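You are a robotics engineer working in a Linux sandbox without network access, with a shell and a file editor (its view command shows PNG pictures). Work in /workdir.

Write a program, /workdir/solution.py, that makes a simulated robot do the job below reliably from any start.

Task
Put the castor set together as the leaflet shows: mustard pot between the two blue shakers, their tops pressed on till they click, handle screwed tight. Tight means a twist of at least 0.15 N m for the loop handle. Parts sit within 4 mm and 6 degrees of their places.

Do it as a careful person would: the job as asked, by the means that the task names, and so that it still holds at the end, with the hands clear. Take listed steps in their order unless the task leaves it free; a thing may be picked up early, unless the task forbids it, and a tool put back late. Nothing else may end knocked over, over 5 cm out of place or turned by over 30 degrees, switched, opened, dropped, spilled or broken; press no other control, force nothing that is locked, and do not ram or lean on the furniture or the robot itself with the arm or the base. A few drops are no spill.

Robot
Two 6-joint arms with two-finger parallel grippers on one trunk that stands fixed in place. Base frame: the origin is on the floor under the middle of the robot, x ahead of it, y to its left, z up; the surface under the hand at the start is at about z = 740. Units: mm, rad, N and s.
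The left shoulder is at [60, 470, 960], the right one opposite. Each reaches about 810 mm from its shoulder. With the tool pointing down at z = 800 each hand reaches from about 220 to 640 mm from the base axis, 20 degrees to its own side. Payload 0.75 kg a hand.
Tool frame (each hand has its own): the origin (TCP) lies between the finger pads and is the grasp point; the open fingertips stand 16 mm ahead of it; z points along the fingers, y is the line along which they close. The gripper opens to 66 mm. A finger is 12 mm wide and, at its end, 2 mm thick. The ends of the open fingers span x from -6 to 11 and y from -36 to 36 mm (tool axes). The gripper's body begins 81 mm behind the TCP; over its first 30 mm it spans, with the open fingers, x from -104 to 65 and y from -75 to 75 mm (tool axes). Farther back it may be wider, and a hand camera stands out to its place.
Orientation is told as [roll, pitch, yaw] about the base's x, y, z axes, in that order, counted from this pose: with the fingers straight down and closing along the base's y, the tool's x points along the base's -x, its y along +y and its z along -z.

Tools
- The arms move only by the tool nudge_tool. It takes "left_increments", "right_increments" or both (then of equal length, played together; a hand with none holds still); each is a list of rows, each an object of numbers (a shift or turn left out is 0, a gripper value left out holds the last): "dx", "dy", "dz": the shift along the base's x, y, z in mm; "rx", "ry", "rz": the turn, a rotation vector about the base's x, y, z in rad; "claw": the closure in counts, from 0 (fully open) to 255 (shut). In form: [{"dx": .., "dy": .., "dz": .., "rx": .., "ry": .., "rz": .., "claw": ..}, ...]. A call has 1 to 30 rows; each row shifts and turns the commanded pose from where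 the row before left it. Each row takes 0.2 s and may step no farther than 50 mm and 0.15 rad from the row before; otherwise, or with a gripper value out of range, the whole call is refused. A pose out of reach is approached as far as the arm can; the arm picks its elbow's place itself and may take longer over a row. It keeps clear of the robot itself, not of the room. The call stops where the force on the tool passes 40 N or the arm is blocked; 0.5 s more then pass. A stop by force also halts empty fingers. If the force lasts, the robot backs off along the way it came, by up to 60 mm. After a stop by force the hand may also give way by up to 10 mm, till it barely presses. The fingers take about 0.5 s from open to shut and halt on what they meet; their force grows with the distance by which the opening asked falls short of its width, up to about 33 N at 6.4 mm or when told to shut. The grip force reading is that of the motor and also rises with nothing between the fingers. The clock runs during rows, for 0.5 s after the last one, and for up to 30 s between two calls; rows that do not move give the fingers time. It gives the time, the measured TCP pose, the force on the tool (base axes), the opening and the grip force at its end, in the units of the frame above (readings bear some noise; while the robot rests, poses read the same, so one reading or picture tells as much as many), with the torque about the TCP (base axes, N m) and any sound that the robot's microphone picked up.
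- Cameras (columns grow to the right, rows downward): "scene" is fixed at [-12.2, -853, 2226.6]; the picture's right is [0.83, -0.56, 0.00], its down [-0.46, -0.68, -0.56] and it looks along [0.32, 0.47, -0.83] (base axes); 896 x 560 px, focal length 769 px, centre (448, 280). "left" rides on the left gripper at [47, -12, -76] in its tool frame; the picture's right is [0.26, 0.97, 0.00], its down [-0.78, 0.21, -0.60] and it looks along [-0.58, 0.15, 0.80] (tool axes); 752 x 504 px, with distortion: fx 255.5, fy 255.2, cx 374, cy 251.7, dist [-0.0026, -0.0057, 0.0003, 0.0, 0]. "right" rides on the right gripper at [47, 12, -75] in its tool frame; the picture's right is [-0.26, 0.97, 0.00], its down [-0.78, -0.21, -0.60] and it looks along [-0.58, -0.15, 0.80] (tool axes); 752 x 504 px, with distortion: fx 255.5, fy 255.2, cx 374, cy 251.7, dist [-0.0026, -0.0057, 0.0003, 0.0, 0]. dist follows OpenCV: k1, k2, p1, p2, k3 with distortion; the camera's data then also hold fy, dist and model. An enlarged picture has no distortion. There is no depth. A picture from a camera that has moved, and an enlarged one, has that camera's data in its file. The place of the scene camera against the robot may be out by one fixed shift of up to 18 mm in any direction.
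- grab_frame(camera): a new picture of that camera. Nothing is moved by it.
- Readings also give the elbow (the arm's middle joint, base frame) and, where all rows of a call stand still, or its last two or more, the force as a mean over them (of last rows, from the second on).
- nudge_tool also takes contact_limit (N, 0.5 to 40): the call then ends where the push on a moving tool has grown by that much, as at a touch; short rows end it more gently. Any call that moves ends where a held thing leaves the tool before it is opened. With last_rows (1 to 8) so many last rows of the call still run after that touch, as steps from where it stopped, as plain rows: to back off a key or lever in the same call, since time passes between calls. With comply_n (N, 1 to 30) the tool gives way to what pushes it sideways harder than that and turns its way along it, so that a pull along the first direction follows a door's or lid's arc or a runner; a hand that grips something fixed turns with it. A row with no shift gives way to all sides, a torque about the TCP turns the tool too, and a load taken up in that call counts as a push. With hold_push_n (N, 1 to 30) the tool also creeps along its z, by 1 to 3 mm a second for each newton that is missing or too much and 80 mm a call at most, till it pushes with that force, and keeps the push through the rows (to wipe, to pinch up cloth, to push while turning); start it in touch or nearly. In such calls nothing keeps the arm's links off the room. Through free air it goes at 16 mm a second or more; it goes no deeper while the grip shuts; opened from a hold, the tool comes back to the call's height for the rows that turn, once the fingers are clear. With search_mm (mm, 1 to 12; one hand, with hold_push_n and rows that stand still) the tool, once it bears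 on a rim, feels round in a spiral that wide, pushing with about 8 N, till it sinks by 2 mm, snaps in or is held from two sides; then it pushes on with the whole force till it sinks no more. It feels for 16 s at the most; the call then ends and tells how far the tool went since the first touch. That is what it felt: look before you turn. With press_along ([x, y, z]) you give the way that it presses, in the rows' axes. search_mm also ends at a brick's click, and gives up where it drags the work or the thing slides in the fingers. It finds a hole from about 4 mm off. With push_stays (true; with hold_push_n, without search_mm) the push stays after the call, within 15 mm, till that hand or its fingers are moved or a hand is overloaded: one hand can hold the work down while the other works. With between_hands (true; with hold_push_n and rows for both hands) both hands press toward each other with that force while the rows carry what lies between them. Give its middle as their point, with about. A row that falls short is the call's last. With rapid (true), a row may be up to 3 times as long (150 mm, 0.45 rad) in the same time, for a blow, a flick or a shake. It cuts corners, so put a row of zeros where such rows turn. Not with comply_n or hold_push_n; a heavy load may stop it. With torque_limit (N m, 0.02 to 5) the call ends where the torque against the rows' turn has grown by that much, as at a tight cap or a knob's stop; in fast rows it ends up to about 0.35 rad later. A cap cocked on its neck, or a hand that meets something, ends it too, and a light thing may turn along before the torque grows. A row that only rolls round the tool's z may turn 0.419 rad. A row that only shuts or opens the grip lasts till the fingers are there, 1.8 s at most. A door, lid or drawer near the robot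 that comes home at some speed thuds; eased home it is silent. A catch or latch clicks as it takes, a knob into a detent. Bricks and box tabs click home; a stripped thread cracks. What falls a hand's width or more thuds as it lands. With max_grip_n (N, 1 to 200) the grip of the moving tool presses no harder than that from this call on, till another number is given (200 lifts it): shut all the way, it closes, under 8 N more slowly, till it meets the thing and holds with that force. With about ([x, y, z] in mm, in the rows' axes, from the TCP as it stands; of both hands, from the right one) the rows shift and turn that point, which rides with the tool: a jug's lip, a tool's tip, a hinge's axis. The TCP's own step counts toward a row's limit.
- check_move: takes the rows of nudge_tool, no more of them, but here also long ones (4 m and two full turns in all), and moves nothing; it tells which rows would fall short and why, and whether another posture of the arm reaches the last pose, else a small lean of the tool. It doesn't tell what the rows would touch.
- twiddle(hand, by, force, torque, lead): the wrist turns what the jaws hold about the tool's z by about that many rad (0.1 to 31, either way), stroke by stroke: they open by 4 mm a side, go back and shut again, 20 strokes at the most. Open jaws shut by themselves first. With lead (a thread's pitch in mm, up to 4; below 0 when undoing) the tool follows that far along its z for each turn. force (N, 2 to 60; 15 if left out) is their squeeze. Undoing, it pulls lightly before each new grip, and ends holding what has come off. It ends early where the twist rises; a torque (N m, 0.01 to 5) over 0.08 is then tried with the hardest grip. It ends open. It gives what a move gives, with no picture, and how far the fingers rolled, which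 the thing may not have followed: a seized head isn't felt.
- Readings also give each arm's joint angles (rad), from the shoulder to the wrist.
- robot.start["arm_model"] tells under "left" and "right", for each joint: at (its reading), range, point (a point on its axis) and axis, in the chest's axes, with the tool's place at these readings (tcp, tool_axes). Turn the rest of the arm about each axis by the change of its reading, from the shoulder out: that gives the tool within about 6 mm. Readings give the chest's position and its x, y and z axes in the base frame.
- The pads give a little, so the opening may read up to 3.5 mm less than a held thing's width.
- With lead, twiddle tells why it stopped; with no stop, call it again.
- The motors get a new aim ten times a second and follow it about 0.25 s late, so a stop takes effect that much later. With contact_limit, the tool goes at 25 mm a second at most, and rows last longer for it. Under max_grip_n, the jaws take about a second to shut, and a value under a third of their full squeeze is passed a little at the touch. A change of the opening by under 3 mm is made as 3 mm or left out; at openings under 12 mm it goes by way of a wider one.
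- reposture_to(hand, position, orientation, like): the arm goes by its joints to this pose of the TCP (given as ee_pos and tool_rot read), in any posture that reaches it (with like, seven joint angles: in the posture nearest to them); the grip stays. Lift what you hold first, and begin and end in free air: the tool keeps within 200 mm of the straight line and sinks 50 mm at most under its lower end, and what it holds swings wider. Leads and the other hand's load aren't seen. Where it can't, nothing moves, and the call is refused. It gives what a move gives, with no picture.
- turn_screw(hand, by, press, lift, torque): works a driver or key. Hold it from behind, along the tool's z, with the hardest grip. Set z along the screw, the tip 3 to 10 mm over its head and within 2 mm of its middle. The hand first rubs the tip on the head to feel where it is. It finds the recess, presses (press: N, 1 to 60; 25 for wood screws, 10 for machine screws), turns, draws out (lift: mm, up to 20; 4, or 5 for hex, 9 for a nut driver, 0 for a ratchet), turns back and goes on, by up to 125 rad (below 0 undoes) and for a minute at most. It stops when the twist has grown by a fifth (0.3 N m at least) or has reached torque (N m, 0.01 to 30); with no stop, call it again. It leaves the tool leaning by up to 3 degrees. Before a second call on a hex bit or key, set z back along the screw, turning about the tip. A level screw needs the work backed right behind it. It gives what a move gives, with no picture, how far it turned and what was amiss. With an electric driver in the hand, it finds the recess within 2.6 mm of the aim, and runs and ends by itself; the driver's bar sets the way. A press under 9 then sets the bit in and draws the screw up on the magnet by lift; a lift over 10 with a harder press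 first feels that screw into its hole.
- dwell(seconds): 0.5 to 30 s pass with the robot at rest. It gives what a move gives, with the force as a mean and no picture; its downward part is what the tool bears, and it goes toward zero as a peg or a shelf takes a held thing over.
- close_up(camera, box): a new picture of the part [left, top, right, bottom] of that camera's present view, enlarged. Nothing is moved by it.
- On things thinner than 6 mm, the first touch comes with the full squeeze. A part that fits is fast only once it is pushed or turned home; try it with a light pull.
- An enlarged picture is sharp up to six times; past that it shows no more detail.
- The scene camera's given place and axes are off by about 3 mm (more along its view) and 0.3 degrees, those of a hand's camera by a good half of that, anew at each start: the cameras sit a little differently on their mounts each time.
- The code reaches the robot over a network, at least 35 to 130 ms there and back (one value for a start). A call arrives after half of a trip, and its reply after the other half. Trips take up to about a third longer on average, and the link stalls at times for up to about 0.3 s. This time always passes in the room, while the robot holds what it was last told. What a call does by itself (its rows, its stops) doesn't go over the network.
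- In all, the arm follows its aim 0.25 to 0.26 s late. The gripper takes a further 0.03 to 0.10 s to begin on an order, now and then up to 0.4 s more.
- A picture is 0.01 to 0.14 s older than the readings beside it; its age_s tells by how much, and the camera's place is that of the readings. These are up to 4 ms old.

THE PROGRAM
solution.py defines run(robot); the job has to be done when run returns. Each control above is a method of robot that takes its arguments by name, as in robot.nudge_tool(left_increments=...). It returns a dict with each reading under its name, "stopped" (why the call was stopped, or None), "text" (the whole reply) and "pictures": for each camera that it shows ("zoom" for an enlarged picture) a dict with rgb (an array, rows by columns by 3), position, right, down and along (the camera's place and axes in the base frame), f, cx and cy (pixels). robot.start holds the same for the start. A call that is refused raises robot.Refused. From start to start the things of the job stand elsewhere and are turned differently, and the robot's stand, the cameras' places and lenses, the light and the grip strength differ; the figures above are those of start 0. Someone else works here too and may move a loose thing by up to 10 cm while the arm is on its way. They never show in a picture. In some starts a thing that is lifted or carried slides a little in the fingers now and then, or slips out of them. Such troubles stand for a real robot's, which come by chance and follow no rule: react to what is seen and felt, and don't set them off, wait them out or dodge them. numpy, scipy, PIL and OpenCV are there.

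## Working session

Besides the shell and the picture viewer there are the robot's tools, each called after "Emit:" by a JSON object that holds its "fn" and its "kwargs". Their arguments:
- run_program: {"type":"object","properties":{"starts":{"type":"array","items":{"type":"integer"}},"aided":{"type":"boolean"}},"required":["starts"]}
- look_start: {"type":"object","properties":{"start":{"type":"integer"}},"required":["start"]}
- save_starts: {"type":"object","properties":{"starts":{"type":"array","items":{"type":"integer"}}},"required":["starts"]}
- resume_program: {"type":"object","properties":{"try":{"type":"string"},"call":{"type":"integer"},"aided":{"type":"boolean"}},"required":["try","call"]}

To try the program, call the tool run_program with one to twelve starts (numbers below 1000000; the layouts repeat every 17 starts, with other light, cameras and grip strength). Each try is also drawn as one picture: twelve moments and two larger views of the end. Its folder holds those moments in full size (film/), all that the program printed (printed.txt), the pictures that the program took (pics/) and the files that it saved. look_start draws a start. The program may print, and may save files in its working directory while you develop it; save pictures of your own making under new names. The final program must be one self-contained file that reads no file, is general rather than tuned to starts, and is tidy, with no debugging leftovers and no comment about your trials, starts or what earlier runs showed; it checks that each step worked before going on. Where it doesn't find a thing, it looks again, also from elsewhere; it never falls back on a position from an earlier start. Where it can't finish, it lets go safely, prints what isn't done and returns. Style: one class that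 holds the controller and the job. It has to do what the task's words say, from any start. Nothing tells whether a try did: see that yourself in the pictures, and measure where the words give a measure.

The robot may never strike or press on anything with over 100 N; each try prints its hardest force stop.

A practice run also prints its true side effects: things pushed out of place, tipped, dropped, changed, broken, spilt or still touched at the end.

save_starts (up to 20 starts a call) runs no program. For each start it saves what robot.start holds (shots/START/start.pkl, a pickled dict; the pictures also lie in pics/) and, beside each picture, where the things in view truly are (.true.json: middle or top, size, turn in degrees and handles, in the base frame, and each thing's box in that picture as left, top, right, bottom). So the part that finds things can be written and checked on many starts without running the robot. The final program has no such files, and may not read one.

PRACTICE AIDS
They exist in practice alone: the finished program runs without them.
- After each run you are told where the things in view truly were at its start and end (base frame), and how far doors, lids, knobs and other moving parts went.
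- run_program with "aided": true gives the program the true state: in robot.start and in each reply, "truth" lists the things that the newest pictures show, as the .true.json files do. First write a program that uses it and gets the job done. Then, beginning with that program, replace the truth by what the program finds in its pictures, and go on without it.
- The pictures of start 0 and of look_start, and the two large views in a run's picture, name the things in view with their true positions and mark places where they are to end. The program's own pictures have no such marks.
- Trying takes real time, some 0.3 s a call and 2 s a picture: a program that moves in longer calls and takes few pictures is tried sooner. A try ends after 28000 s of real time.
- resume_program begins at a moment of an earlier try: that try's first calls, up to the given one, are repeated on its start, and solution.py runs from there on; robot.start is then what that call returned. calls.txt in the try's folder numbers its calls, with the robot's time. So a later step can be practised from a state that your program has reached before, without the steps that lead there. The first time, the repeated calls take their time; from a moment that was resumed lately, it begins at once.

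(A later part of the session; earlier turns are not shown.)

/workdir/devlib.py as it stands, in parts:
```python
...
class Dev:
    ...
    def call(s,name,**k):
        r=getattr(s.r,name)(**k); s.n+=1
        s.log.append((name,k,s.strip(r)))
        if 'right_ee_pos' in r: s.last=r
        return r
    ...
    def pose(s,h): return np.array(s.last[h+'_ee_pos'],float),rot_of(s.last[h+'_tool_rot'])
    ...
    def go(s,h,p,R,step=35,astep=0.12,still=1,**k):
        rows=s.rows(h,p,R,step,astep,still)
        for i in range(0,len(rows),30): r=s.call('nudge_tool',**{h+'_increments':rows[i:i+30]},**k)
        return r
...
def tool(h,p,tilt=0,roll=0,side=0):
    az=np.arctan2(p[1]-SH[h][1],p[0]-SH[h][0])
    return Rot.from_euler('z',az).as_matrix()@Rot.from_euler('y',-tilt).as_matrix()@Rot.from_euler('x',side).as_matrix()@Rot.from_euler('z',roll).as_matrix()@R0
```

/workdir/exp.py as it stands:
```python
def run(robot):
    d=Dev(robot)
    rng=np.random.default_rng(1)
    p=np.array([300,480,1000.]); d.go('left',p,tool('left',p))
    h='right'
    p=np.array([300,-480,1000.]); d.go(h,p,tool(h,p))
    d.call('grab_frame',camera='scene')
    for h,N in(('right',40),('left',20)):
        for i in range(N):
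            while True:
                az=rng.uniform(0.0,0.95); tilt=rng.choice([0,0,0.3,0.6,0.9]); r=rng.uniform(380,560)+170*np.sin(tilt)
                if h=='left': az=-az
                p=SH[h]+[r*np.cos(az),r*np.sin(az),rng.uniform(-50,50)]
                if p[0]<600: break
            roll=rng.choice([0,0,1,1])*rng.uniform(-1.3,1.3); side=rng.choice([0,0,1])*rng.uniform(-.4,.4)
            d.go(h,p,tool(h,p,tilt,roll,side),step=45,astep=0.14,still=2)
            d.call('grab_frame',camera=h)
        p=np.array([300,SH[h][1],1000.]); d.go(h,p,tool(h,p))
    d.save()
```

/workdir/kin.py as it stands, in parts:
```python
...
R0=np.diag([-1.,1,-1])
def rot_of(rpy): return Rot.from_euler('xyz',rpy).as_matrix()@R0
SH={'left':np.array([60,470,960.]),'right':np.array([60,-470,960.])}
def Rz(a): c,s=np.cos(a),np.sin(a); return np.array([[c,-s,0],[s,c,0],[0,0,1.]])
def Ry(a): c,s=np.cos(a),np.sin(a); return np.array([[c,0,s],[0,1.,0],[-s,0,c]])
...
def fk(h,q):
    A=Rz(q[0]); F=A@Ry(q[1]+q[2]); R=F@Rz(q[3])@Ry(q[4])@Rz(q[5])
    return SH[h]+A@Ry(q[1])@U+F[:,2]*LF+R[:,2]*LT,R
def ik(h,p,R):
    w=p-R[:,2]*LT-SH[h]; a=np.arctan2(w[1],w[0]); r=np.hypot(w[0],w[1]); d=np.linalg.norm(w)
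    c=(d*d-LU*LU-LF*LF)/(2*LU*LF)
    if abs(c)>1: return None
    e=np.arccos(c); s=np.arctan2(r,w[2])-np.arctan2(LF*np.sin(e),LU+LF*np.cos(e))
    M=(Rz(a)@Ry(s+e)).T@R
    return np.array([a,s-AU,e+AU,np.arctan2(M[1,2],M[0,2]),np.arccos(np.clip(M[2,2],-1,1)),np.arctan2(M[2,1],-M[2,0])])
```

```bash
cd /workdir; cat > an3.py <<'E'
import sys,pickle
from kin import *
from scipy.optimize import least_squares
np.set_printoptions(precision=2,suppress=True,linewidth=200)
def frames(h,q):
    A=Rz(q[0]); F=A@Ry(q[1]+q[2]); F2=F@Rz(q[3]); R=F2@Ry(q[4])@Rz(q[5])
    s=SH[h]; e=s+A@Ry(q[1])@U; w=e+F[:,2]*LF
    return [s,s,e,w,w,w],[np.array([0,0,1.]),A[:,1],A[:,1],F[:,2],F2[:,1],R[:,2]],R
def tau(h,q):
    P,A,R=frames(h,q); s,e,w=P[0],P[2],P[3]
    ms=[(0.85,s+(e-s)*0.7,1),(0.85,e+(w-e)*0.55,2),(0.85,w+R@[-15,0,80],5)]
    return np.array([sum(np.cross(c-P[j],[0,0,-9.81*m])@A[j] for m,c,k in ms if k>=j)/1000 for j in range(6)])
for run in sys.argv[1:]:
  views,obs,P,e=pickle.load(open(run+'/sfm.pkl','rb'))
  V=[v for v in views[1:] if v['n']>80]
  for v in V:
    h=v['cam']; r=v['read']; p=np.array(r[h+'_ee_pos']); R=rot_of(r[h+'_tool_rot'])
    v['q']=ik(h,p,R); v['mt']=R.T@(v['t0']-p); v['mR']=R.T@v['R0']; v['tau']=tau(h,v['q'])
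  M={h:(np.mean([v['mt'] for v in V if v['cam']==h],0),Rot.from_matrix([v['mR'] for v in V if v['cam']==h]).mean().as_matrix()) for h in SH}
  print('mount scatter',np.std([v['mt']-M[v['cam']][0] for v in V],0))
  def res(x,show=False):
    out=[]; G=Rot.from_rotvec(x[:3]/57.3).as_matrix()
    for v in V:
        h=v['cam']; y=x[7:].reshape(2,-1)[int(h=='left')]
        p,R=fk(h,v['q']+(y[:6]+y[6:12]*v['tau'])/57.3)
        t=p+R@(M[h][0]+y[12:15]); C=R@Rot.from_rotvec(y[15:18]/57.3).as_matrix()@M[h][1]
        c=np.array([450,0,1000.]); tt=c+(1+x[6]/100)*G@(v['t']-c)+x[3:6]; A=Rz(v['q'][0])
        out.append(np.r_[A.T@(tt-t),A.T@Rot.from_matrix(G@v['R']@C.T).as_rotvec()*57.3*4])
    out=np.array(out)
    if show: return out
    y=x[7:].reshape(2,-1)
    return np.r_[out.ravel(),(y[:,:6]/4).ravel(),(y[:,6:12]/1).ravel(),(y[:,12:15]/2).ravel(),(y[:,15:]/.2).ravel()]
  x=least_squares(res,np.zeros(7+36),loss='soft_l1').x
  print(run,'gauge',x[:7]); 
  for y in x[7:].reshape(2,-1): print('off',y[:6],'sag',y[6:12],'mount',y[12:])
  o=res(x,True); o[:,3:]/=4; print('rms',np.sqrt((o**2).mean(0)),'max',np.abs(o).max(0))
  print('tau range',np.min([v['tau'] for v in V],0),np.max([v['tau'] for v in V],0))
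  if run==sys.argv[1]:
    for v,r in list(zip(V,o))[:24]: print(v['n'],v['q'],v['tau'][3:],r)
E
python3 an3.py runs/005_start3 runs/005_start20
```

```text
mount scatter [0.61 0.39 0.19]
runs/005_start3 gauge [ 0.77  1.32 -0.51  0.52  0.8   2.64 -0.23]
off [-1.01 -0.32 -0.3   3.61 -0.77  4.81] sag [-0.   -0.    0.15 -0.32 -0.06  0.06] mount [ 0.14 -1.91 -0.07 -0.05 -0.02  0.02]
off [ 0.23 -0.63 -0.19 -0.24  0.47 -3.93] sag [-0.    0.01  0.09  0.37  0.01 -0.05] mount [ 2.14 -1.01  0.82  0.15  0.12 -0.  ]
rms [0.35 0.24 0.33 0.14 0.06 0.05] max [1.08 0.52 0.98 0.34 0.19 0.09]
tau range [ 0.    6.09  3.63 -0.33  0.03 -0.06] [0.   9.79 4.42 0.25 0.6  0.08]
274 [0.35 0.15 1.7  0.49 0.79 0.01] [-0.17  0.37  0.06] [ 0.4  -0.11 -0.24  0.1  -0.06  0.03]
242 [ 0.44  0.47  1.45 -0.17  0.94  0.05] [ 0.08  0.3  -0.02] [ 0.06 -0.08  0.31  0.15 -0.07  0.07]
182 [ 0.82  0.45  1.46 -0.19  1.28  0.12] [ 0.12  0.09 -0.02] [-0.2  -0.27 -0.16 -0.13  0.05 -0.01]
199 [ 0.63  0.33  1.52  0.19  1.34 -0.13] [-0.13  0.09  0.02] [-0.07 -0.22 -0.16 -0.08  0.06 -0.03]
338 [ 0.51  0.19  1.78  0.07  0.29 -0.08] [-0.01  0.59  0.  ] [ 0.28 -0.32  0.22  0.08 -0.06 -0.01]
266 [ 0.73  0.48  1.1   0.01  1.57 -0.01] [-0.01  0.12  0.  ] [-0.18  0.35 -0.32 -0.12 -0.03  0.01]
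273 [ 0.6   0.24  1.8  -0.91  0.41  0.47] [ 0.14  0.28 -0.06] [ 0.16 -0.03  0.33  0.07 -0.09  0.02]
269 [ 0.61  0.31  1.8   0.73  0.61 -0.77] [-0.23  0.23  0.03] [-0.32 -0.05  0.04 -0.06  0.03  0.02]
307 [ 0.44  0.13  1.85  0.04  0.58 -0.04] [-0.01  0.47  0.  ] [ 0.16  0.02  0.4   0.17 -0.04  0.03]
254 [ 0.9   0.36  1.54  0.05  0.35 -0.06] [-0.01  0.6   0.  ] [-0.02  0.19 -0.55 -0.29  0.1  -0.08]
361 [ 0.71  0.71  0.77 -0.21  1.38  0.1 ] [ 0.15  0.3  -0.02] [-0.36  0.34 -0.05 -0.14  0.04 -0.06]
266 [ 0.72  0.66  1.31  0.05  0.27 -0.05] [-0.01  0.6   0.  ] [-0.5   0.08  0.47 -0.11 -0.01 -0.05]
203 [ 0.58  0.53  1.19  0.26  1.46 -0.47] [-0.22  0.08  0.03] [-0.36 -0.46 -0.37 -0.05  0.    0.03]
200 [ 0.33  0.22  1.76 -0.    0.29  0.67] [0.07 0.57 0.06] [ 0.24 -0.17  0.08  0.27 -0.07  0.08]
408 [ 0.62  0.46  1.22  0.01  1.19 -0.01] [-0.01  0.29  0.  ] [-0.09 -0.26  0.18 -0.03 -0.02 -0.  ]
178 [ 0.35  0.24  1.73  0.01  1.19 -0.01] [-0.01  0.11  0.  ] [ 0.11  0.06  0.18  0.19 -0.   -0.03]
256 [ 0.41  0.64  0.9   0.34  1.66 -0.78] [-0.31  0.05  0.03] [-0.09 -0.08 -0.13  0.05 -0.   -0.05]
390 [ 0.65  0.46  1.48  0.01  0.93 -0.01] [-0.01  0.3   0.  ] [-0.23 -0.16  0.17 -0.01  0.04 -0.02]
341 [ 0.31  0.34  1.46  0.38  1.46 -0.29] [-0.26  0.03  0.05] [ 0.12  0.02  0.09  0.07 -0.01  0.02]
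272 [ 0.37  0.31  1.42  0.02  1.45 -0.61] [-0.09  0.08  0.01] [ 0.31  0.13 -0.4   0.09 -0.02  0.03]
251 [ 0.92  0.49  1.14 -0.    1.51  0.49] [0.06 0.11 0.  ] [-0.51 -0.02 -0.98 -0.28  0.05 -0.05]
282 [ 0.93  0.7   1.03 -0.22  0.54  0.21] [ 0.08  0.58 -0.01] [-0.51  0.07 -0.23 -0.25  0.04 -0.08]
171 [ 0.36  0.47  1.58  0.03  0.51 -0.03] [-0.01  0.47  0.  ] [ 0.29 -0.08  0.46  0.18  0.05  0.06]
274 [ 0.51  0.31  1.72  1.12  0.63 -1.17] [-0.33  0.07  0.03] [-0.23 -0.16  0.39 -0.05  0.07  0.03]
mount scatter [0.3  0.41 0.37]
runs/005_start20 gauge [ 0.68  1.33 -0.92  1.56  0.54  3.59 -0.12]
off [-1.   -0.45  0.05  3.62 -0.79  5.14] sag [-0.    0.    0.1  -0.16  0.01  0.04] mount [-0.06 -0.85 -1.08  0.    0.17  0.01]
off [ 0.22 -0.5   0.29 -0.23  0.37 -4.2 ] sag [ 0.   -0.   -0.02  0.21  0.09  0.04] mount [-1.77 -0.02  0.39  0.02  0.1  -0.  ]
rms [0.4  0.29 0.34 0.15 0.06 0.05] max [0.87 1.03 1.08 0.35 0.14 0.17]
tau range [ 0.    6.15  3.61 -0.33  0.03 -0.06] [0.   9.76 4.42 0.25 0.6  0.08]
```

```bash
cd /workdir; cat > an4.py <<'E'
import sys,pickle
from kin import *
from scipy.optimize import least_squares
np.set_printoptions(precision=2,suppress=True,linewidth=200)
exec(open('an3.py').read().split('for run in')[0])
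def E(v): return Rot.from_rotvec(np.array(v)/57.3).as_matrix()
def fk2(h,q,z):
    A=E([z[0],z[1],0])@Rz(q[0]); B=A@E([z[2],0,0])@Ry(q[1]); F=B@E([z[3],0,z[4]])@Ry(q[2]); R=F@Rz(q[3])@E([z[5],0,0])@Ry(q[4])@E([z[6],0,0])@Rz(q[5])
    return SH[h]+z[7:10]+B@(U*(1+z[10]/300))+F[:,2]*(LF+z[11])+R[:,2]*LT,R
for run in sys.argv[1:]:
  views,obs,P,e=pickle.load(open(run+'/sfm.pkl','rb'))
  V=[v for v in views[1:] if v['n']>80]
  s=pickle.load(open(run+'/log.pkl','rb'))[0][2]; M={}
  for h in SH:
    p=np.array(s[h+'_ee_pos']); R=rot_of(s[h+'_tool_rot']); c=s['pictures'][h]; M[h]=(R.T@(c['position']-p),R.T@Rot.from_matrix(np.array([c['right'],c['down'],c['along']]).T).as_matrix())
  print(M['right'][0],M['left'][0])
  for v in V:
    h=v['cam']; R=v['R0']@M[h][1].T; v['q']=ik(h,v['t0']-R@M[h][0],R); v['tau']=tau(h,v['q'])
  for name,free in(('none',[]),('basetilt',[0,1]),('basetilt+shift',[0,1,7,8,9]),('twists',[2,3,4,5,6]),('all',range(12))):
   sig=np.full(12,1e-3); sig[list(free)]=3
   def res(x,show=False):
    out=[]; G=E(x[:3])
    for v in V:
        h=v['cam']; y=x[7:].reshape(2,-1)[int(h=='left')]
        p,R=fk2(h,v['q']+(y[:6]+y[6:12]*v['tau'])/57.3,y[18:]*sig)
        t=p+R@(M[h][0]+y[12:15]); C=R@E(y[15:18])@M[h][1]
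        c=np.array([450,0,1000.]); tt=c+(1+x[6]/100)*G@(v['t']-c)+x[3:6]; A=Rz(v['q'][0])
        out.append(np.r_[A.T@(tt-t),A.T@Rot.from_matrix(G@v['R']@C.T).as_rotvec()*57.3*4])
    out=np.array(out)
    if show: return out
    y=x[7:].reshape(2,-1)
    return np.r_[out.ravel()*3,(y[:,:6]/4).ravel(),(y[:,6:12]/1).ravel(),(y[:,12:15]/2).ravel(),(y[:,15:18]/.2).ravel(),y[:,18:].ravel()]
   x=least_squares(res,np.zeros(7+60),loss='soft_l1',max_nfev=15).x
   o=res(x,True); o[:,3:]/=4; print(name,'rms',np.sqrt((o**2).mean(0)),'gauge',x[:7])
   if name in('basetilt','all'):
    for y in x[7:].reshape(2,-1): print('  off',y[:6],'sag',y[6:12],'mount',y[12:18],'geo',y[18:]*sig)
E
python3 an4.py runs/005_start3 > /tmp/a.txt & python3 an4.py runs/005_start20; wait; cat /tmp/a.txt
```

```text
[ 46.31  12.47 -76.66] [ 47.84 -12.23 -76.11]
none rms [0.76 0.81 0.94 0.14 0.17 0.1 ] gauge [ 0.51  1.26 -0.87  0.44  0.3   0.16  0.03]
basetilt rms [0.72 0.92 0.81 0.11 0.11 0.29] gauge [ 0.27  1.06 -1.02  0.35  0.12  0.18  0.18]
  off [-0.84  0.04  0.02  3.17 -0.87  2.78] sag [ 0.    0.03  0.24 -0.02  0.02  0.03] mount [-0.16  0.31 -0.11 -0.08 -0.12  2.44] geo [ 0.37 -0.93  0.    0.   -0.    0.   -0.   -0.    0.   -0.   -0.   -0.  ]
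  off [ 0.12 -0.04  0.08 -0.74 -0.59 -2.09] sag [ 0.   -0.06  0.13  0.02 -0.17  0.01] mount [-0.05 -0.28  0.13 -0.29 -0.03 -1.79] geo [ 0.07  0.29  0.   -0.    0.   -0.   -0.   -0.   -0.   -0.   -0.   -0.  ]
basetilt+shift rms [0.8  0.84 0.8  0.14 0.11 0.16] gauge [ 0.29  0.91 -0.91  0.3   0.09  0.15  0.12]
twists rms [0.67 0.85 0.53 0.25 0.07 0.25] gauge [ 0.65  1.57 -0.84  0.83  0.8   0.38 -0.05]
all rms [0.53 0.66 0.33 0.16 0.04 0.15] gauge [ 0.45  1.14 -0.93  0.26  0.2   0.18  0.1 ]
  off [-0.42  0.08 -0.01  3.5  -1.    2.66] sag [-0.   -0.01  0.16  0.12 -0.03  0.01] mount [-0.88  0.32 -0.4   0.01  0.19  2.08] geo [-0.1  -0.57  0.39  0.18 -0.57  0.21  0.04 -0.94 -1.15 -0.67 -0.69 -0.41]
  off [-0.37  0.14  0.03 -0.02 -0.2  -2.26] sag [-0.   -0.03  0.01 -0.04 -0.05 -0.02] mount [-0.38 -0.4   0.18 -0.17  0.13 -1.72] geo [-0.22  0.17 -0.38 -0.25  0.49 -0.19 -0.13 -1.35 -0.6  -0.94 -0.91 -0.36]
[ 47.34  10.96 -76.55] [ 46.99 -11.47 -76.32]
none rms [1.15 0.43 0.49 0.17 0.11 0.29] gauge [ 0.66  1.51 -0.64  0.46  0.16  0.12 -0.09]
basetilt rms [0.41 0.24 0.27 0.04 0.04 0.05] gauge [ 0.56  1.48 -0.69  0.8  -0.14  0.29 -0.04]
  off [-1.07  0.4  -0.01  3.7  -0.82  2.43] sag [-0.   -0.    0.14  0.14 -0.01 -0.06] mount [-0.27 -0.43 -0.67 -0.01 -0.1   2.47] geo [ 0.19 -0.6   0.    0.   -0.    0.   -0.   -0.    0.   -0.   -0.   -0.  ]
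  off [-0.03 -0.5   0.06 -0.14  0.02 -2.37] sag [ 0.   -0.    0.09  0.2  -0.06 -0.03] mount [ 1.18 -0.8   0.34  0.09  0.04 -1.69] geo [-0.13  0.49  0.   -0.    0.   -0.   -0.   -0.    0.   -0.   -0.   -0.  ]
basetilt+shift rms [0.79 0.57 0.51 0.11 0.12 0.17] gauge [ 0.36  0.99 -0.59  0.26  0.05  0.16  0.01]
twists rms [1.1  1.96 0.74 1.09 0.15 0.68] gauge [ 0.46  1.08 -0.39  0.25  0.03  0.16 -0.17]
all rms [0.79 1.19 0.48 0.66 0.07 0.47] gauge [ 0.34  1.   -0.56  0.21 -0.01  0.16 -0.1 ]
  off [ 0.27  0.02 -0.06  1.36 -0.64  1.84] sag [ 0.   -0.01  0.02  0.05 -0.15  0.03] mount [-0.05 -0.02 -0.04  0.15 -0.07  1.81] geo [-0.42 -0.43  1.66  1.03 -1.38  1.55 -0.97 -0.6   0.18 -0.59 -0.81 -0.51]
  off [-0.27  0.03  0.05 -0.33 -0.34 -1.01] sag [ 0.    0.02  0.13  0.06 -0.26 -0.01] mount [ 0.18 -0.17  0.13  0.01 -0.19 -0.87] geo [-0.57 -0.18 -0.49 -0.61  0.09 -1.94  0.11 -1.27 -0.11 -0.83 -0.97 -0.26]
```

```bash
cd /workdir; sed -i "s/x=least_squares(res,np.zeros(7+60),loss='soft_l1',max_nfev=15).x/x=least_squares(res,np.zeros(7+60),method='lm',max_nfev=500).x/" an4.py; python3 an4.py runs/005_start3 > /tmp/a.txt & python3 an4.py runs/005_start20; wait; cat /tmp/a.txt
python3 - <<'E'
import pickle,cv2
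from kin import *
np.set_printoptions(precision=2,suppress=True,linewidth=200)
ims=[]
for s in range(8):
    d=pickle.load(open(f'shots/{s}/start.pkl','rb')); o=[]
    for h in SH:
        p=np.array(d[h+'_ee_pos']); R=rot_of(d[h+'_tool_rot']); c=d['pictures'][h]; o+=[R.T@(c['position']-p),R.T@c['along']*100,c['f'],c['cx'],c['cy']]
    print(*o)
    a=d['pictures']['right']['rgb'][130:290,230:530,::-1].copy(); a[::20]=(0,0,255); a[:,::20]=(0,0,255); ims.append(cv2.resize(a,None,fx=1.5,fy=1.5))
cv2.imwrite('v/a.png',np.vstack([np.hstack(ims[:4]),np.hstack(ims[4:])]))
E
```

```text
[ 46.31  12.47 -76.66] [ 47.84 -12.23 -76.11]
none rms [0.41 0.31 0.36 0.14 0.05 0.03] gauge [ 0.69  1.3  -0.8   1.68  1.47  4.55 -0.09]
basetilt rms [0.4  0.28 0.29 0.03 0.04 0.03] gauge [ 0.61  1.38 -0.89  1.93  1.02  3.36 -0.02]
  off [-0.95  0.31  0.2   3.61 -0.79  5.15] sag [ 0.   -0.    0.08  0.02  0.05  0.12] mount [-0.93 -1.   -1.59 -0.01  0.13  0.02] geo [ 0.29 -0.6   0.    0.    0.   -0.    0.   -0.   -0.    0.   -0.   -0.  ]
  off [ 0.27 -1.   -1.18 -0.08  0.34 -4.18] sag [ 0.    0.02  0.34  0.04 -0.    0.13] mount [-1.41 -0.33  0.09 -0.09  0.06 -0.  ] geo [ 0.02  0.6  -0.    0.    0.    0.    0.    0.    0.    0.   -0.   -0.  ]
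basetilt+shift rms [0.2  0.29 0.22 0.03 0.03 0.03] gauge [ 0.62  1.41 -0.91  2.48  0.63  2.21  0.26]
twists rms [0.41 0.3  0.36 0.12 0.05 0.03] gauge [ 0.69  1.35 -0.81  1.71  1.66  4.14 -0.06]
all rms [0.18 0.28 0.22 0.03 0.03 0.03] gauge [ 0.62  1.4  -0.91  1.49  0.88  2.4   0.01]
  off [-0.85  0.62  0.24  3.63 -0.81  5.17] sag [ 0.   -0.02  0.03  0.05  0.07 -0.09] mount [-0.95 -0.95 -1.53 -0.    0.11  0.02] geo [ 0.27 -0.6  -0.02  0.08 -0.03  0.04  0.01  0.02 -0.94  0.02 -0.47 -0.78]
  off [ 0.22 -0.5  -0.42 -0.14  0.35 -4.25] sag [ 0.   -0.    0.05 -0.06  0.08  0.15] mount [-1.47 -0.63 -0.25 -0.12  0.06 -0.  ] geo [ 0.1   0.6   0.01  0.04 -0.    0.03  0.05 -0.02  0.94 -0.02 -0.66 -1.04]
[ 47.34  10.96 -76.55] [ 46.99 -11.47 -76.32]
none rms [0.26 0.23 0.31 0.14 0.04 0.03] gauge [ 0.73  1.35 -0.58  1.13  0.18  2.65 -0.03]
basetilt rms [0.24 0.2  0.23 0.02 0.03 0.03] gauge [ 0.69  1.44 -0.66  1.34 -0.29  1.63  0.02]
  off [-1.1   0.49  0.02  3.66 -0.8   4.83] sag [ 0.   -0.    0.09  0.09 -0.02 -0.08] mount [ 0.14 -2.55 -0.95 -0.02 -0.08  0.03] geo [ 0.34 -0.6   0.    0.    0.    0.    0.    0.   -0.    0.   -0.   -0.  ]
  off [ 0.09 -0.66 -0.46 -0.13  0.46 -3.92] sag [ 0.    0.    0.08  0.2   0.05 -0.19] mount [ 2.1  -0.25  0.27  0.11  0.05 -0.01] geo [ 0.1  0.6 -0.  -0.  -0.   0.   0.  -0.   0.  -0.  -0.  -0. ]
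basetilt+shift rms [0.2  0.21 0.21 0.02 0.03 0.03] gauge [ 0.7   1.46 -0.67  1.59 -0.45  1.12  0.15]
twists rms [0.25 0.21 0.31 0.12 0.04 0.03] gauge [ 0.74  1.38 -0.6   1.06  0.28  2.47 -0.03]
all rms [0.18 0.2  0.21 0.02 0.03 0.02] gauge [ 0.72  1.45 -0.67  0.86 -0.31  1.76 -0.03]
  off [-1.01  0.66 -0.    3.67 -0.81  4.83] sag [ 0.   -0.01  0.08  0.08 -0.   -0.17] mount [ 0.13 -2.55 -1.01 -0.02 -0.08  0.03] geo [ 0.35 -0.6  -0.01  0.07 -0.04  0.03  0.02  0.03 -0.19  0.03 -0.12 -0.7 ]
  off [ 0.05 -0.3  -0.13 -0.12  0.51 -3.94] sag [ 0.   -0.02 -0.07  0.11  0.08 -0.18] mount [ 2.09 -0.4  -0.13  0.09  0.05 -0.01] geo [ 0.17  0.59 -0.02 -0.02  0.01 -0.01  0.03 -0.03  0.19 -0.03  0.   -1.19]
[ 46.11 -12.65 -76.52] [-57.48  15.22  80.4 ] 255.5 374.0 251.7 [ 47.84  12.81 -76.79] [-57.59 -15.18  80.32] 255.5 374.0 251.7
[ 46.08 -12.08 -75.98] [-57.61  15.34  80.29] 255.5 374.0 251.7 [ 47.81  11.96 -76.05] [-57.71 -15.22  80.24] 255.5 374.0 251.7
[ 47.16 -13.43 -76.07] [-57.82  15.31  80.14] 255.5 374.0 251.7 [ 47.21  13.26 -76.27] [-57.83 -15.14  80.17] 255.5 374.0 251.7
[ 46.99 -11.47 -76.32] [-57.78  15.31  80.17] 255.5 374.0 251.7 [ 47.34  10.96 -76.55] [-57.77 -15.26  80.19] 255.5 374.0 251.7
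[ 46.74 -11.72 -76.76] [-57.56  15.33  80.33] 255.5 374.0 251.7 [ 47.44  11.32 -76.53] [-57.62 -15.31  80.28] 255.5 374.0 251.7
[ 47.66 -11.61 -76.38] [-57.66  15.27  80.26] 255.5 374.0 251.7 [ 46.11  12.17 -76.32] [-57.61 -15.35  80.28] 255.5 374.0 251.7
[ 47.23 -13.65 -75.98] [-57.67  15.34  80.24] 255.5 374.0 251.7 [ 47.43  13.24 -76.11] [-57.64 -15.41  80.25] 255.5 374.0 251.7
[ 47.76 -11.64 -76.14] [-57.74  15.41  80.18] 255.5 374.0 251.7 [ 46.53  11.93 -76.44] [-57.72 -15.17  80.24] 255.5 374.0 251.7
```

View /workdir/v/a.png

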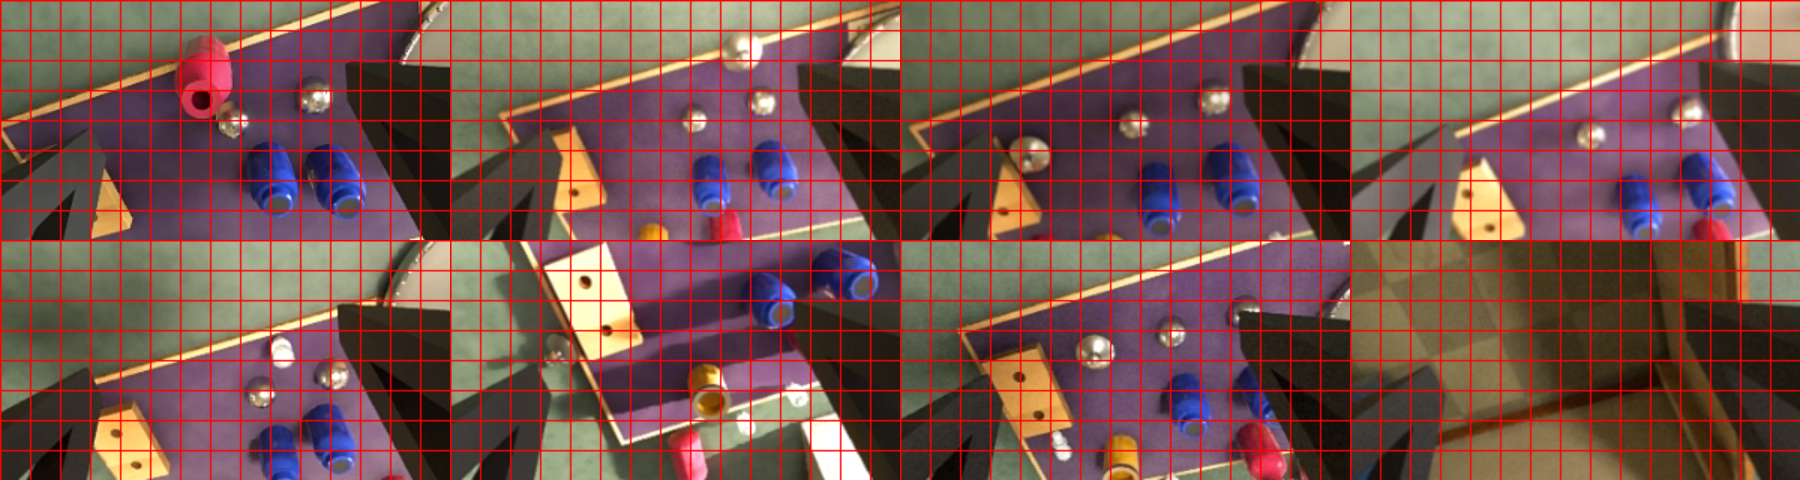

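```bash
cd /workdir
cat > an5.py <<'E'
import sys,pickle
from kin import *
from scipy.optimize import least_squares
np.set_printoptions(precision=1,suppress=True,linewidth=200)
exec(open('an3.py').read().split('for run in')[0])
np.set_printoptions(precision=1,suppress=True,linewidth=200)
for run in sys.argv[1:]:
 L=pickle.load(open(run+'/log.pkl','rb'))
 for h in SH:
  s=L[0][2]; p=np.array(s[h+'_ee_pos']); R=rot_of(s[h+'_tool_rot']); D=[]; 
  for name,k,r in L[1:]:
    rows=k.get(h+'_increments',[])
    if not rows: continue
    P=[(p,R)]
    for row in rows:
        p=p+[row.get(a,0) for a in('dx','dy','dz')]; R=Rot.from_rotvec([row.get(a,0) for a in('rx','ry','rz')]).as_matrix()@R
        if len(row)>1: P.append((p,R))
    D.append((P[-2],P[-1],ik(h,np.array(r[h+'_ee_pos']),rot_of(r[h+'_tool_rot'])),P[0]))
  def f(x,show=False):
    out=[]
    G=Rot.from_rotvec(x[3:6]/1000).as_matrix()
    for a,b,qm,c in D:
        qa=ik(h,a[0]+x[:3],a[1]@G); qb=ik(h,b[0]+x[:3],b[1]@G); q0=ik(h,c[0]+x[:3],c[1]@G); v=(qb-qa)*1000; t=np.abs(tau(h,qm)); sg=np.sign(v)
        e=(qm-qb)*1000; m=-sg*(x[6:12]+x[12:18]*(t-[0,8,4,0,0,0]))+x[18:24]*tau(h,qm)
        ok=(np.abs(v)>4)&(sg*(qb-q0)>0.05)&(qm[4]>0.2)
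        out.append(np.r_[v,e,(e-m)*ok,t[1]] if show else (e-m)*ok)
    return np.array(out) if show else np.r_[np.ravel(out),x[12:]*0.3]
  x=least_squares(f,np.zeros(24),method='lm').x
  o=f(x,True); print(run,h,'x0',x[:6],'b',x[6:12],'b/tau',x[12:18],'g/tau',x[18:],'rms',np.sqrt((o[:,12:18]**2).mean(0)))
  if h=='right' and run==sys.argv[1]: print(o[:22])
E
python3 an5.py runs/005_start3 runs/005_start20
```

```text
runs/005_start3 left x0 [ -2.   -0.1   8.2  16.4 -10.6  -1.6] b [ 0.7 19.7  9.1  3.6  9.8  4.1] b/tau [  0.    0.3  -8.3  -1.9 -14.    1.6] g/tau [ 0.   2.8  2.2  4.5 -3.2  2.1] rms [4.9 3.7 5.  2.1 4.4 5. ]
runs/005_start3 right x0 [ -1.2   0.8   6.9 -14.  -16.6  -0.7] b [ 2.6 23.2  8.6  4.6  2.4  4.6] b/tau [ 0.   0.5  1.  -2.1  3.5 -7.7] g/tau [ 0.   4.5 -1.8  0.7 13.2  0.5] rms [3.4 4.2 7.8 5.4 7.1 6.4]
[[-129.4  -31.7   30.6    3.1    1.7 -124.     3.4   39.4   -5.1   -7.3   -6.7    2.7    0.8    6.2   10.3   -0.    -0.    -1.9    2.8]
 [  32.4   82.9  -78.3   70.3  -69.6  -37.8   -4.3    5.3    7.    -6.2   12.5    2.1   -1.7   -1.6    5.5   -1.9    4.    -0.     6.5]
 [  16.9   53.   -34.6 -106.3   23.3    2.5   -5.2   20.6   -3.4    4.1    0.2   -0.5   -2.7    7.1   -5.    -0.3   -0.3    0.     8.2]
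 [  79.3   11.   -26.9    9.    76.7   12.5   -7.5   49.1   -2.5   -3.    -3.2   -5.5   -5.     0.    -0.     0.    -1.7   -1.1    7.9]
 [ -70.3  -35.1   23.   126.6   32.2  -85.8    1.5   60.5  -26.1  -10.4    2.1    1.    -1.     5.   -10.9   -6.     3.6   -3.4    7.3]
 [ -13.    13.8   25.8  -37.7 -171.7   38.1   -0.3   36.4  -17.2   11.7   16.7  -12.5   -2.8    0.    -1.1    7.2    4.4   -7.9    6.8]
 [  29.8   79.  -130.    12.   179.2    1.3   -7.8   14.5    5.7   -2.    -3.5   -6.5   -5.2    0.6    4.1    0.    -2.4   -0.     8.3]
 [ -31.3   -0.9   78.2 -308.6 -152.7  261.7   -2.6   48.4   -7.3    7.5    1.   -10.8   -5.2   -0.     8.5    3.1   -6.1   -6.7    6.9]
 [   1.    40.5   -5.6  188.3   72.4 -124.4   -5.1   11.1    2.3  -11.7   -0.9    6.    -0.     2.     0.    -7.5   -0.7    1.7    7.1]
 [ -42.5  -34.9   -4.3 -182.3   18.7  184.    -2.6   51.3  -17.     6.3   -2.5  -10.1   -5.1    1.1   -0.     1.8   -0.    -5.6    6.2]
 [  51.4   62.4  -84.5   20.4  -19.8  -35.7   -8.9   17.1   -5.2    4.2   12.8   -7.3   -6.4    4.8   -6.6    0.     0.5   -0.     7.9]
 [ -32.2  111.7 -210.5  -32.5  199.4  -10.4   -0.9   19.3   -1.9    2.8   -1.1   -3.    -3.5    0.3   -3.3   -1.5   -1.6   -0.     9.6]
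 [   1.6   36.4   53.9  139.  -211.9 -133.    -2.4   16.8  -24.2  -17.6   24.9   16.4    0.    -0.    -8.1  -13.1   12.5   11.9    9.4]
 [ -49.7   20.8  -40.6   30.2   86.2   55.6    4.2    7.9   14.2   -0.    -5.5   -4.9    1.6   -0.    12.5    0.    -3.5   -0.4    8.5]
 [  21.7   16.8  -31.6   10.4   28.8 -109.7   -3.2   11.9    3.2   -9.4   -1.6    3.4   -0.7   -0.     0.    -5.1   -0.    -0.9    8.5]
 [  -2.3    2.4   11.3 -196.6  -78.1  279.1    1.8   52.3  -16.1    4.1   11.6   -4.4   -0.     0.    -0.    -0.3   -0.4   -0.3    6.9]
 [  -2.8   91.1 -145.6  -24.4  181.3  -34.5    3.3   12.4    5.3   -0.8   -4.2    5.     0.    -3.7    3.7   -0.    -3.     0.4    8.8]
 [  61.6   -2.1    4.6    1.   -50.1  -59.    -5.    56.1  -13.1   -2.8   10.6   -0.5   -2.4   -0.     3.     0.     3.3   -5.     8.4]
 [ -68.   -24.4   77.5   -6.6    6.9   -9.6    0.9   49.3   -9.    -2.3   -2.7   -1.4   -1.6   -2.7    5.8   -0.    -0.    -0.     6.6]
 [  10.7   99.1 -187.3   44.8  106.2  -82.6   -3.4   15.4   -4.6  -11.5    4.4    5.8   -0.8   -1.4   -6.3   -7.4    6.3    1.5    9. ]
 [  57.6   -8.6   68.7 -108.5 -107.   212.1   -0.7   51.6   -8.1   -5.     4.     3.     1.8   -8.1    7.3   -9.5   -3.3    7.5    8.1]
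 [ -88.3  -11.9  -24.6   64.2  147.8  -40.2    2.6   56.2   -5.3  -11.5    0.3    3.6   -0.     0.4   -0.    -7.3    2.4   -0.6    7.3]]
runs/005_start20 left x0 [ -0.1   0.    8.4  20.6 -11.2  -3. ] b [ 0.9 19.6  7.9  3.1  1.1  5.5] b/tau [ 0.   1.7 -4.2 -5.   5.7  0.7] g/tau [ 0.   2.5  2.9  6.4  2.8 -6.2] rms [3.9 3.9 6.4 6.2 4.2 6.3]
runs/005_start20 right x0 [ -1.2  -0.4   9.5 -12.5 -21.1   1.1] b [ 2.1 22.2  9.5  3.   4.3  4.4] b/tau [ 0.   0.6 -8.8  6.2  0.3  3.5] g/tau [ 0.   4.5  0.3  8.6 11.2 -0.5] rms [3.7 4.9 6.6 4.2 6.6 5.1]
```

```bash
cd /workdir; python3 - <<'E'
import pickle,cv2,numpy as np
ims=[]
for s in (0,8,13,16):
    p=pickle.load(open(f'shots/{s}/start.pkl','rb'))['pictures']['scene']
    R=np.array([p['right'],p['down'],p['along']])
    for z in (740,833):
        X,Y=np.meshgrid(np.arange(-100,1000,2.5),np.arange(900,-900,-2.5))
        c=(np.stack([X,Y,X*0+z],-1)-p['position'])@R.T
        im=cv2.remap(p['rgb'][...,::-1].copy(),(c[...,0]/c[...,2]*p['f']+p['cx']-.5).astype('f4'),(c[...,1]/c[...,2]*p['f']+p['cy']-.5).astype('f4'),cv2.INTER_LINEAR)
        im[::40,::2]=(0,255,255); im[::2,::40]=(0,255,255); im[360]=(0,0,255); im[:,40]=(0,0,255)
        ims.append(im)
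cv2.imwrite('v/a.png',np.vstack([np.hstack(ims[0::2]),np.hstack(ims[1::2])]))
E
```

```text
(no output)
```

View /workdir/v/a.png

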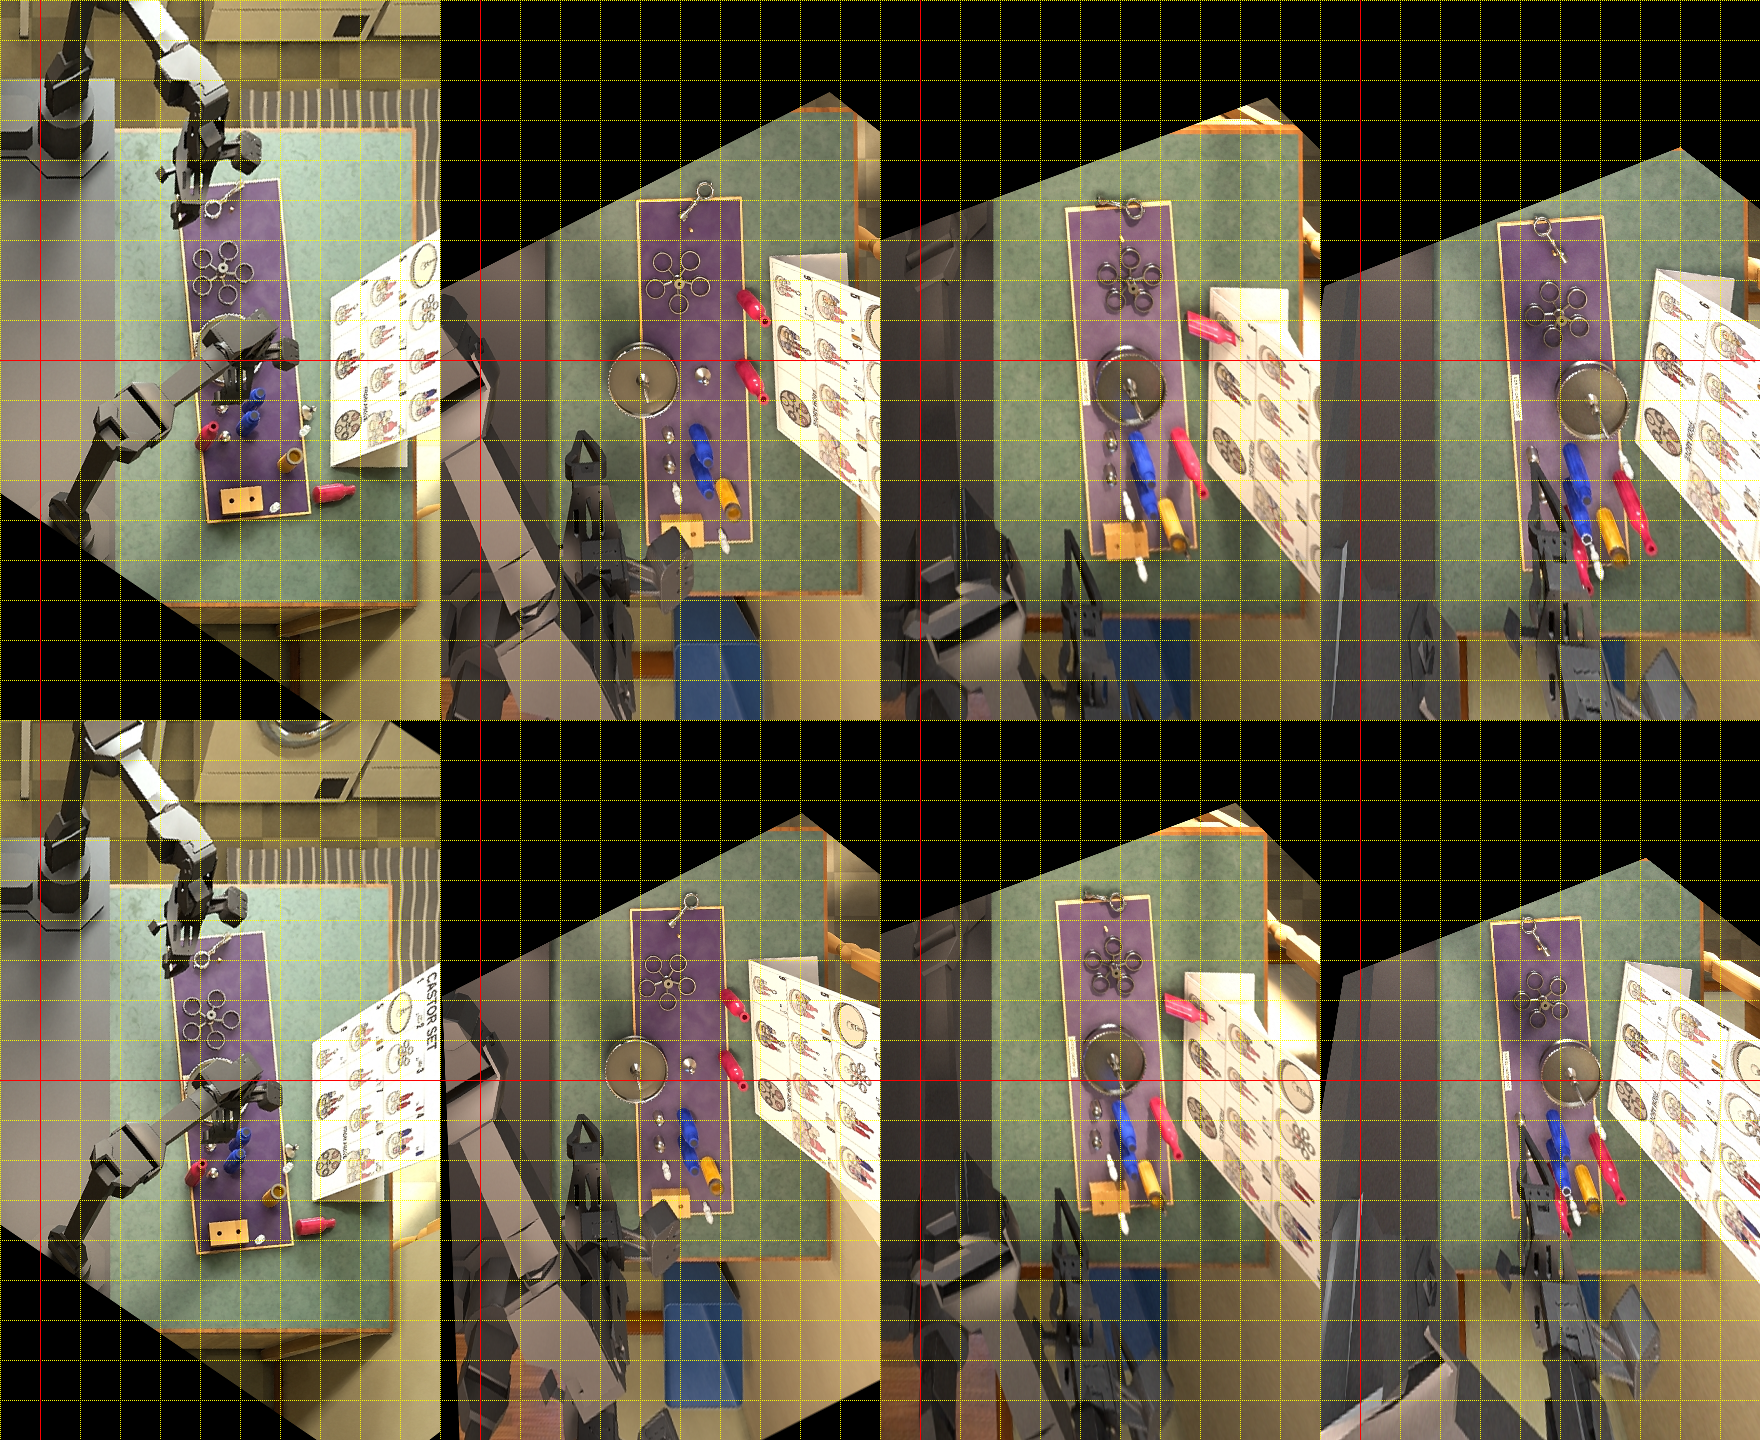

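```bash
cd /workdir
cat > exp.py <<'E'
import sys; sys.path.insert(0,'/workdir')
import kin
def run(robot):
    d=Dev(robot); out=[]
    B=np.array([3,20,8,5,4,5])/1000
    for h,p,tilt,roll in(('right',[330,-50,900.],0,0),('right',[640,-200,920.],0.6,0.5),('left',[480,250,900.],0.1,-1.2),('left',[300,400,900.],0.0,0)):
        p=np.array(p); R=tool(h,p,tilt,roll)
        r=d.call('reposture_to',hand=h,position=p.tolist(),orientation=Rot.from_matrix(R@R0).as_euler('xyz').tolist())
        q0=kin.ik(h,p,R); d.cmd[h]=(p,R); q=q0.copy()
        def rec(tag): out.append((h,tag,q.copy(),kin.ik(h,*d.pose(h)),d.last[h+'_contact_force'],d.last['time']))
        rec('rep')
        for st in [.6]*4+[-.6]*7+[.6]*7+[-2.3,-.2,-.2,2.3,.2,.2,-2.3,2.3]:
            q=q+st*B*[1,-1,1,1,1,1]; d.go(h,*kin.fk(h,q),still=0); rec(st)
        d.call('dwell',seconds=2); rec('dwell')
        d.call('dwell',seconds=10); rec('dwell')
        if h=='right' and tilt>0:
            p=np.array([300,-480,1000.]); d.go(h,p,tool(h,p))
    pickle.dump(out,open('out.pkl','wb'))
E
cat devlib.py exp.py > solution.py
```

```text
(no output)
```

Emit:
{"fn": "run_program", "kwargs": {"starts": [3]}}

```text
start 3: the program ran to its end; ended at 141 s after 117 calls; force stops 0; side effects: none; picture: runs/006_start3/film.png
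truly, at the start (base frame, mm): castor stand middle [451.0, -59.0, 787.0], turned -87.0 degrees; ring frame middle [565.0, 156.0, 761.0], turned -90.0 degrees; red cruet middle [658.0, -192.0, 795.0], turned -16.0 degrees; glass stopper middle [598.0, -429.0, 758.0], turned -92.0 degrees; red cruet middle [634.0, -30.0, 795.0], turned -129.0 degrees; glass stopper middle [645.0, -287.0, 769.0], turned -97.0 degrees; blue shaker middle [568.0, -189.0, 786.0], turned -90.0 degrees; blue shaker middle [567.0, -259.0, 786.0], turned -90.0 degrees; yellow mustard pot middle [645.0, -348.0, 778.0], turned 57.0 degrees; mustard lid middle [625.0, -102.0, 765.0], turned 3.0 degrees; shaker top middle [498.0, -188.0, 760.0], turned -90.0 degrees; shaker top middle [484.0, -278.0, 760.0], turned -126.0 degrees; loop handle middle [571.0, 301.0, 805.0], turned -90.0 degrees; purple felt board middle [569.0, -44.0, 752.0], turned -90.0 degrees
truly, at the end (base frame, mm): castor stand middle [451.0, -59.0, 787.0], turned -87.0 degrees; ring frame middle [565.0, 156.0, 761.0], turned -90.0 degrees; red cruet middle [658.0, -192.0, 795.0], turned -16.0 degrees; glass stopper middle [598.0, -429.0, 758.0], turned -92.0 degrees; red cruet middle [634.0, -30.0, 795.0], turned -129.0 degrees; glass stopper middle [645.0, -287.0, 769.0], turned -97.0 degrees; blue shaker middle [568.0, -189.0, 786.0], turned -90.0 degrees; blue shaker middle [567.0, -259.0, 786.0], turned -90.0 degrees; yellow mustard pot middle [645.0, -348.0, 778.0], turned 57.0 degrees; mustard lid middle [625.0, -102.0, 765.0], turned 3.0 degrees; shaker top middle [498.0, -188.0, 760.0], turned -90.0 degrees; shaker top middle [484.0, -278.0, 760.0], turned -126.0 degrees; loop handle middle [571.0, 301.0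, 805.0], turned -90.0 degrees
```

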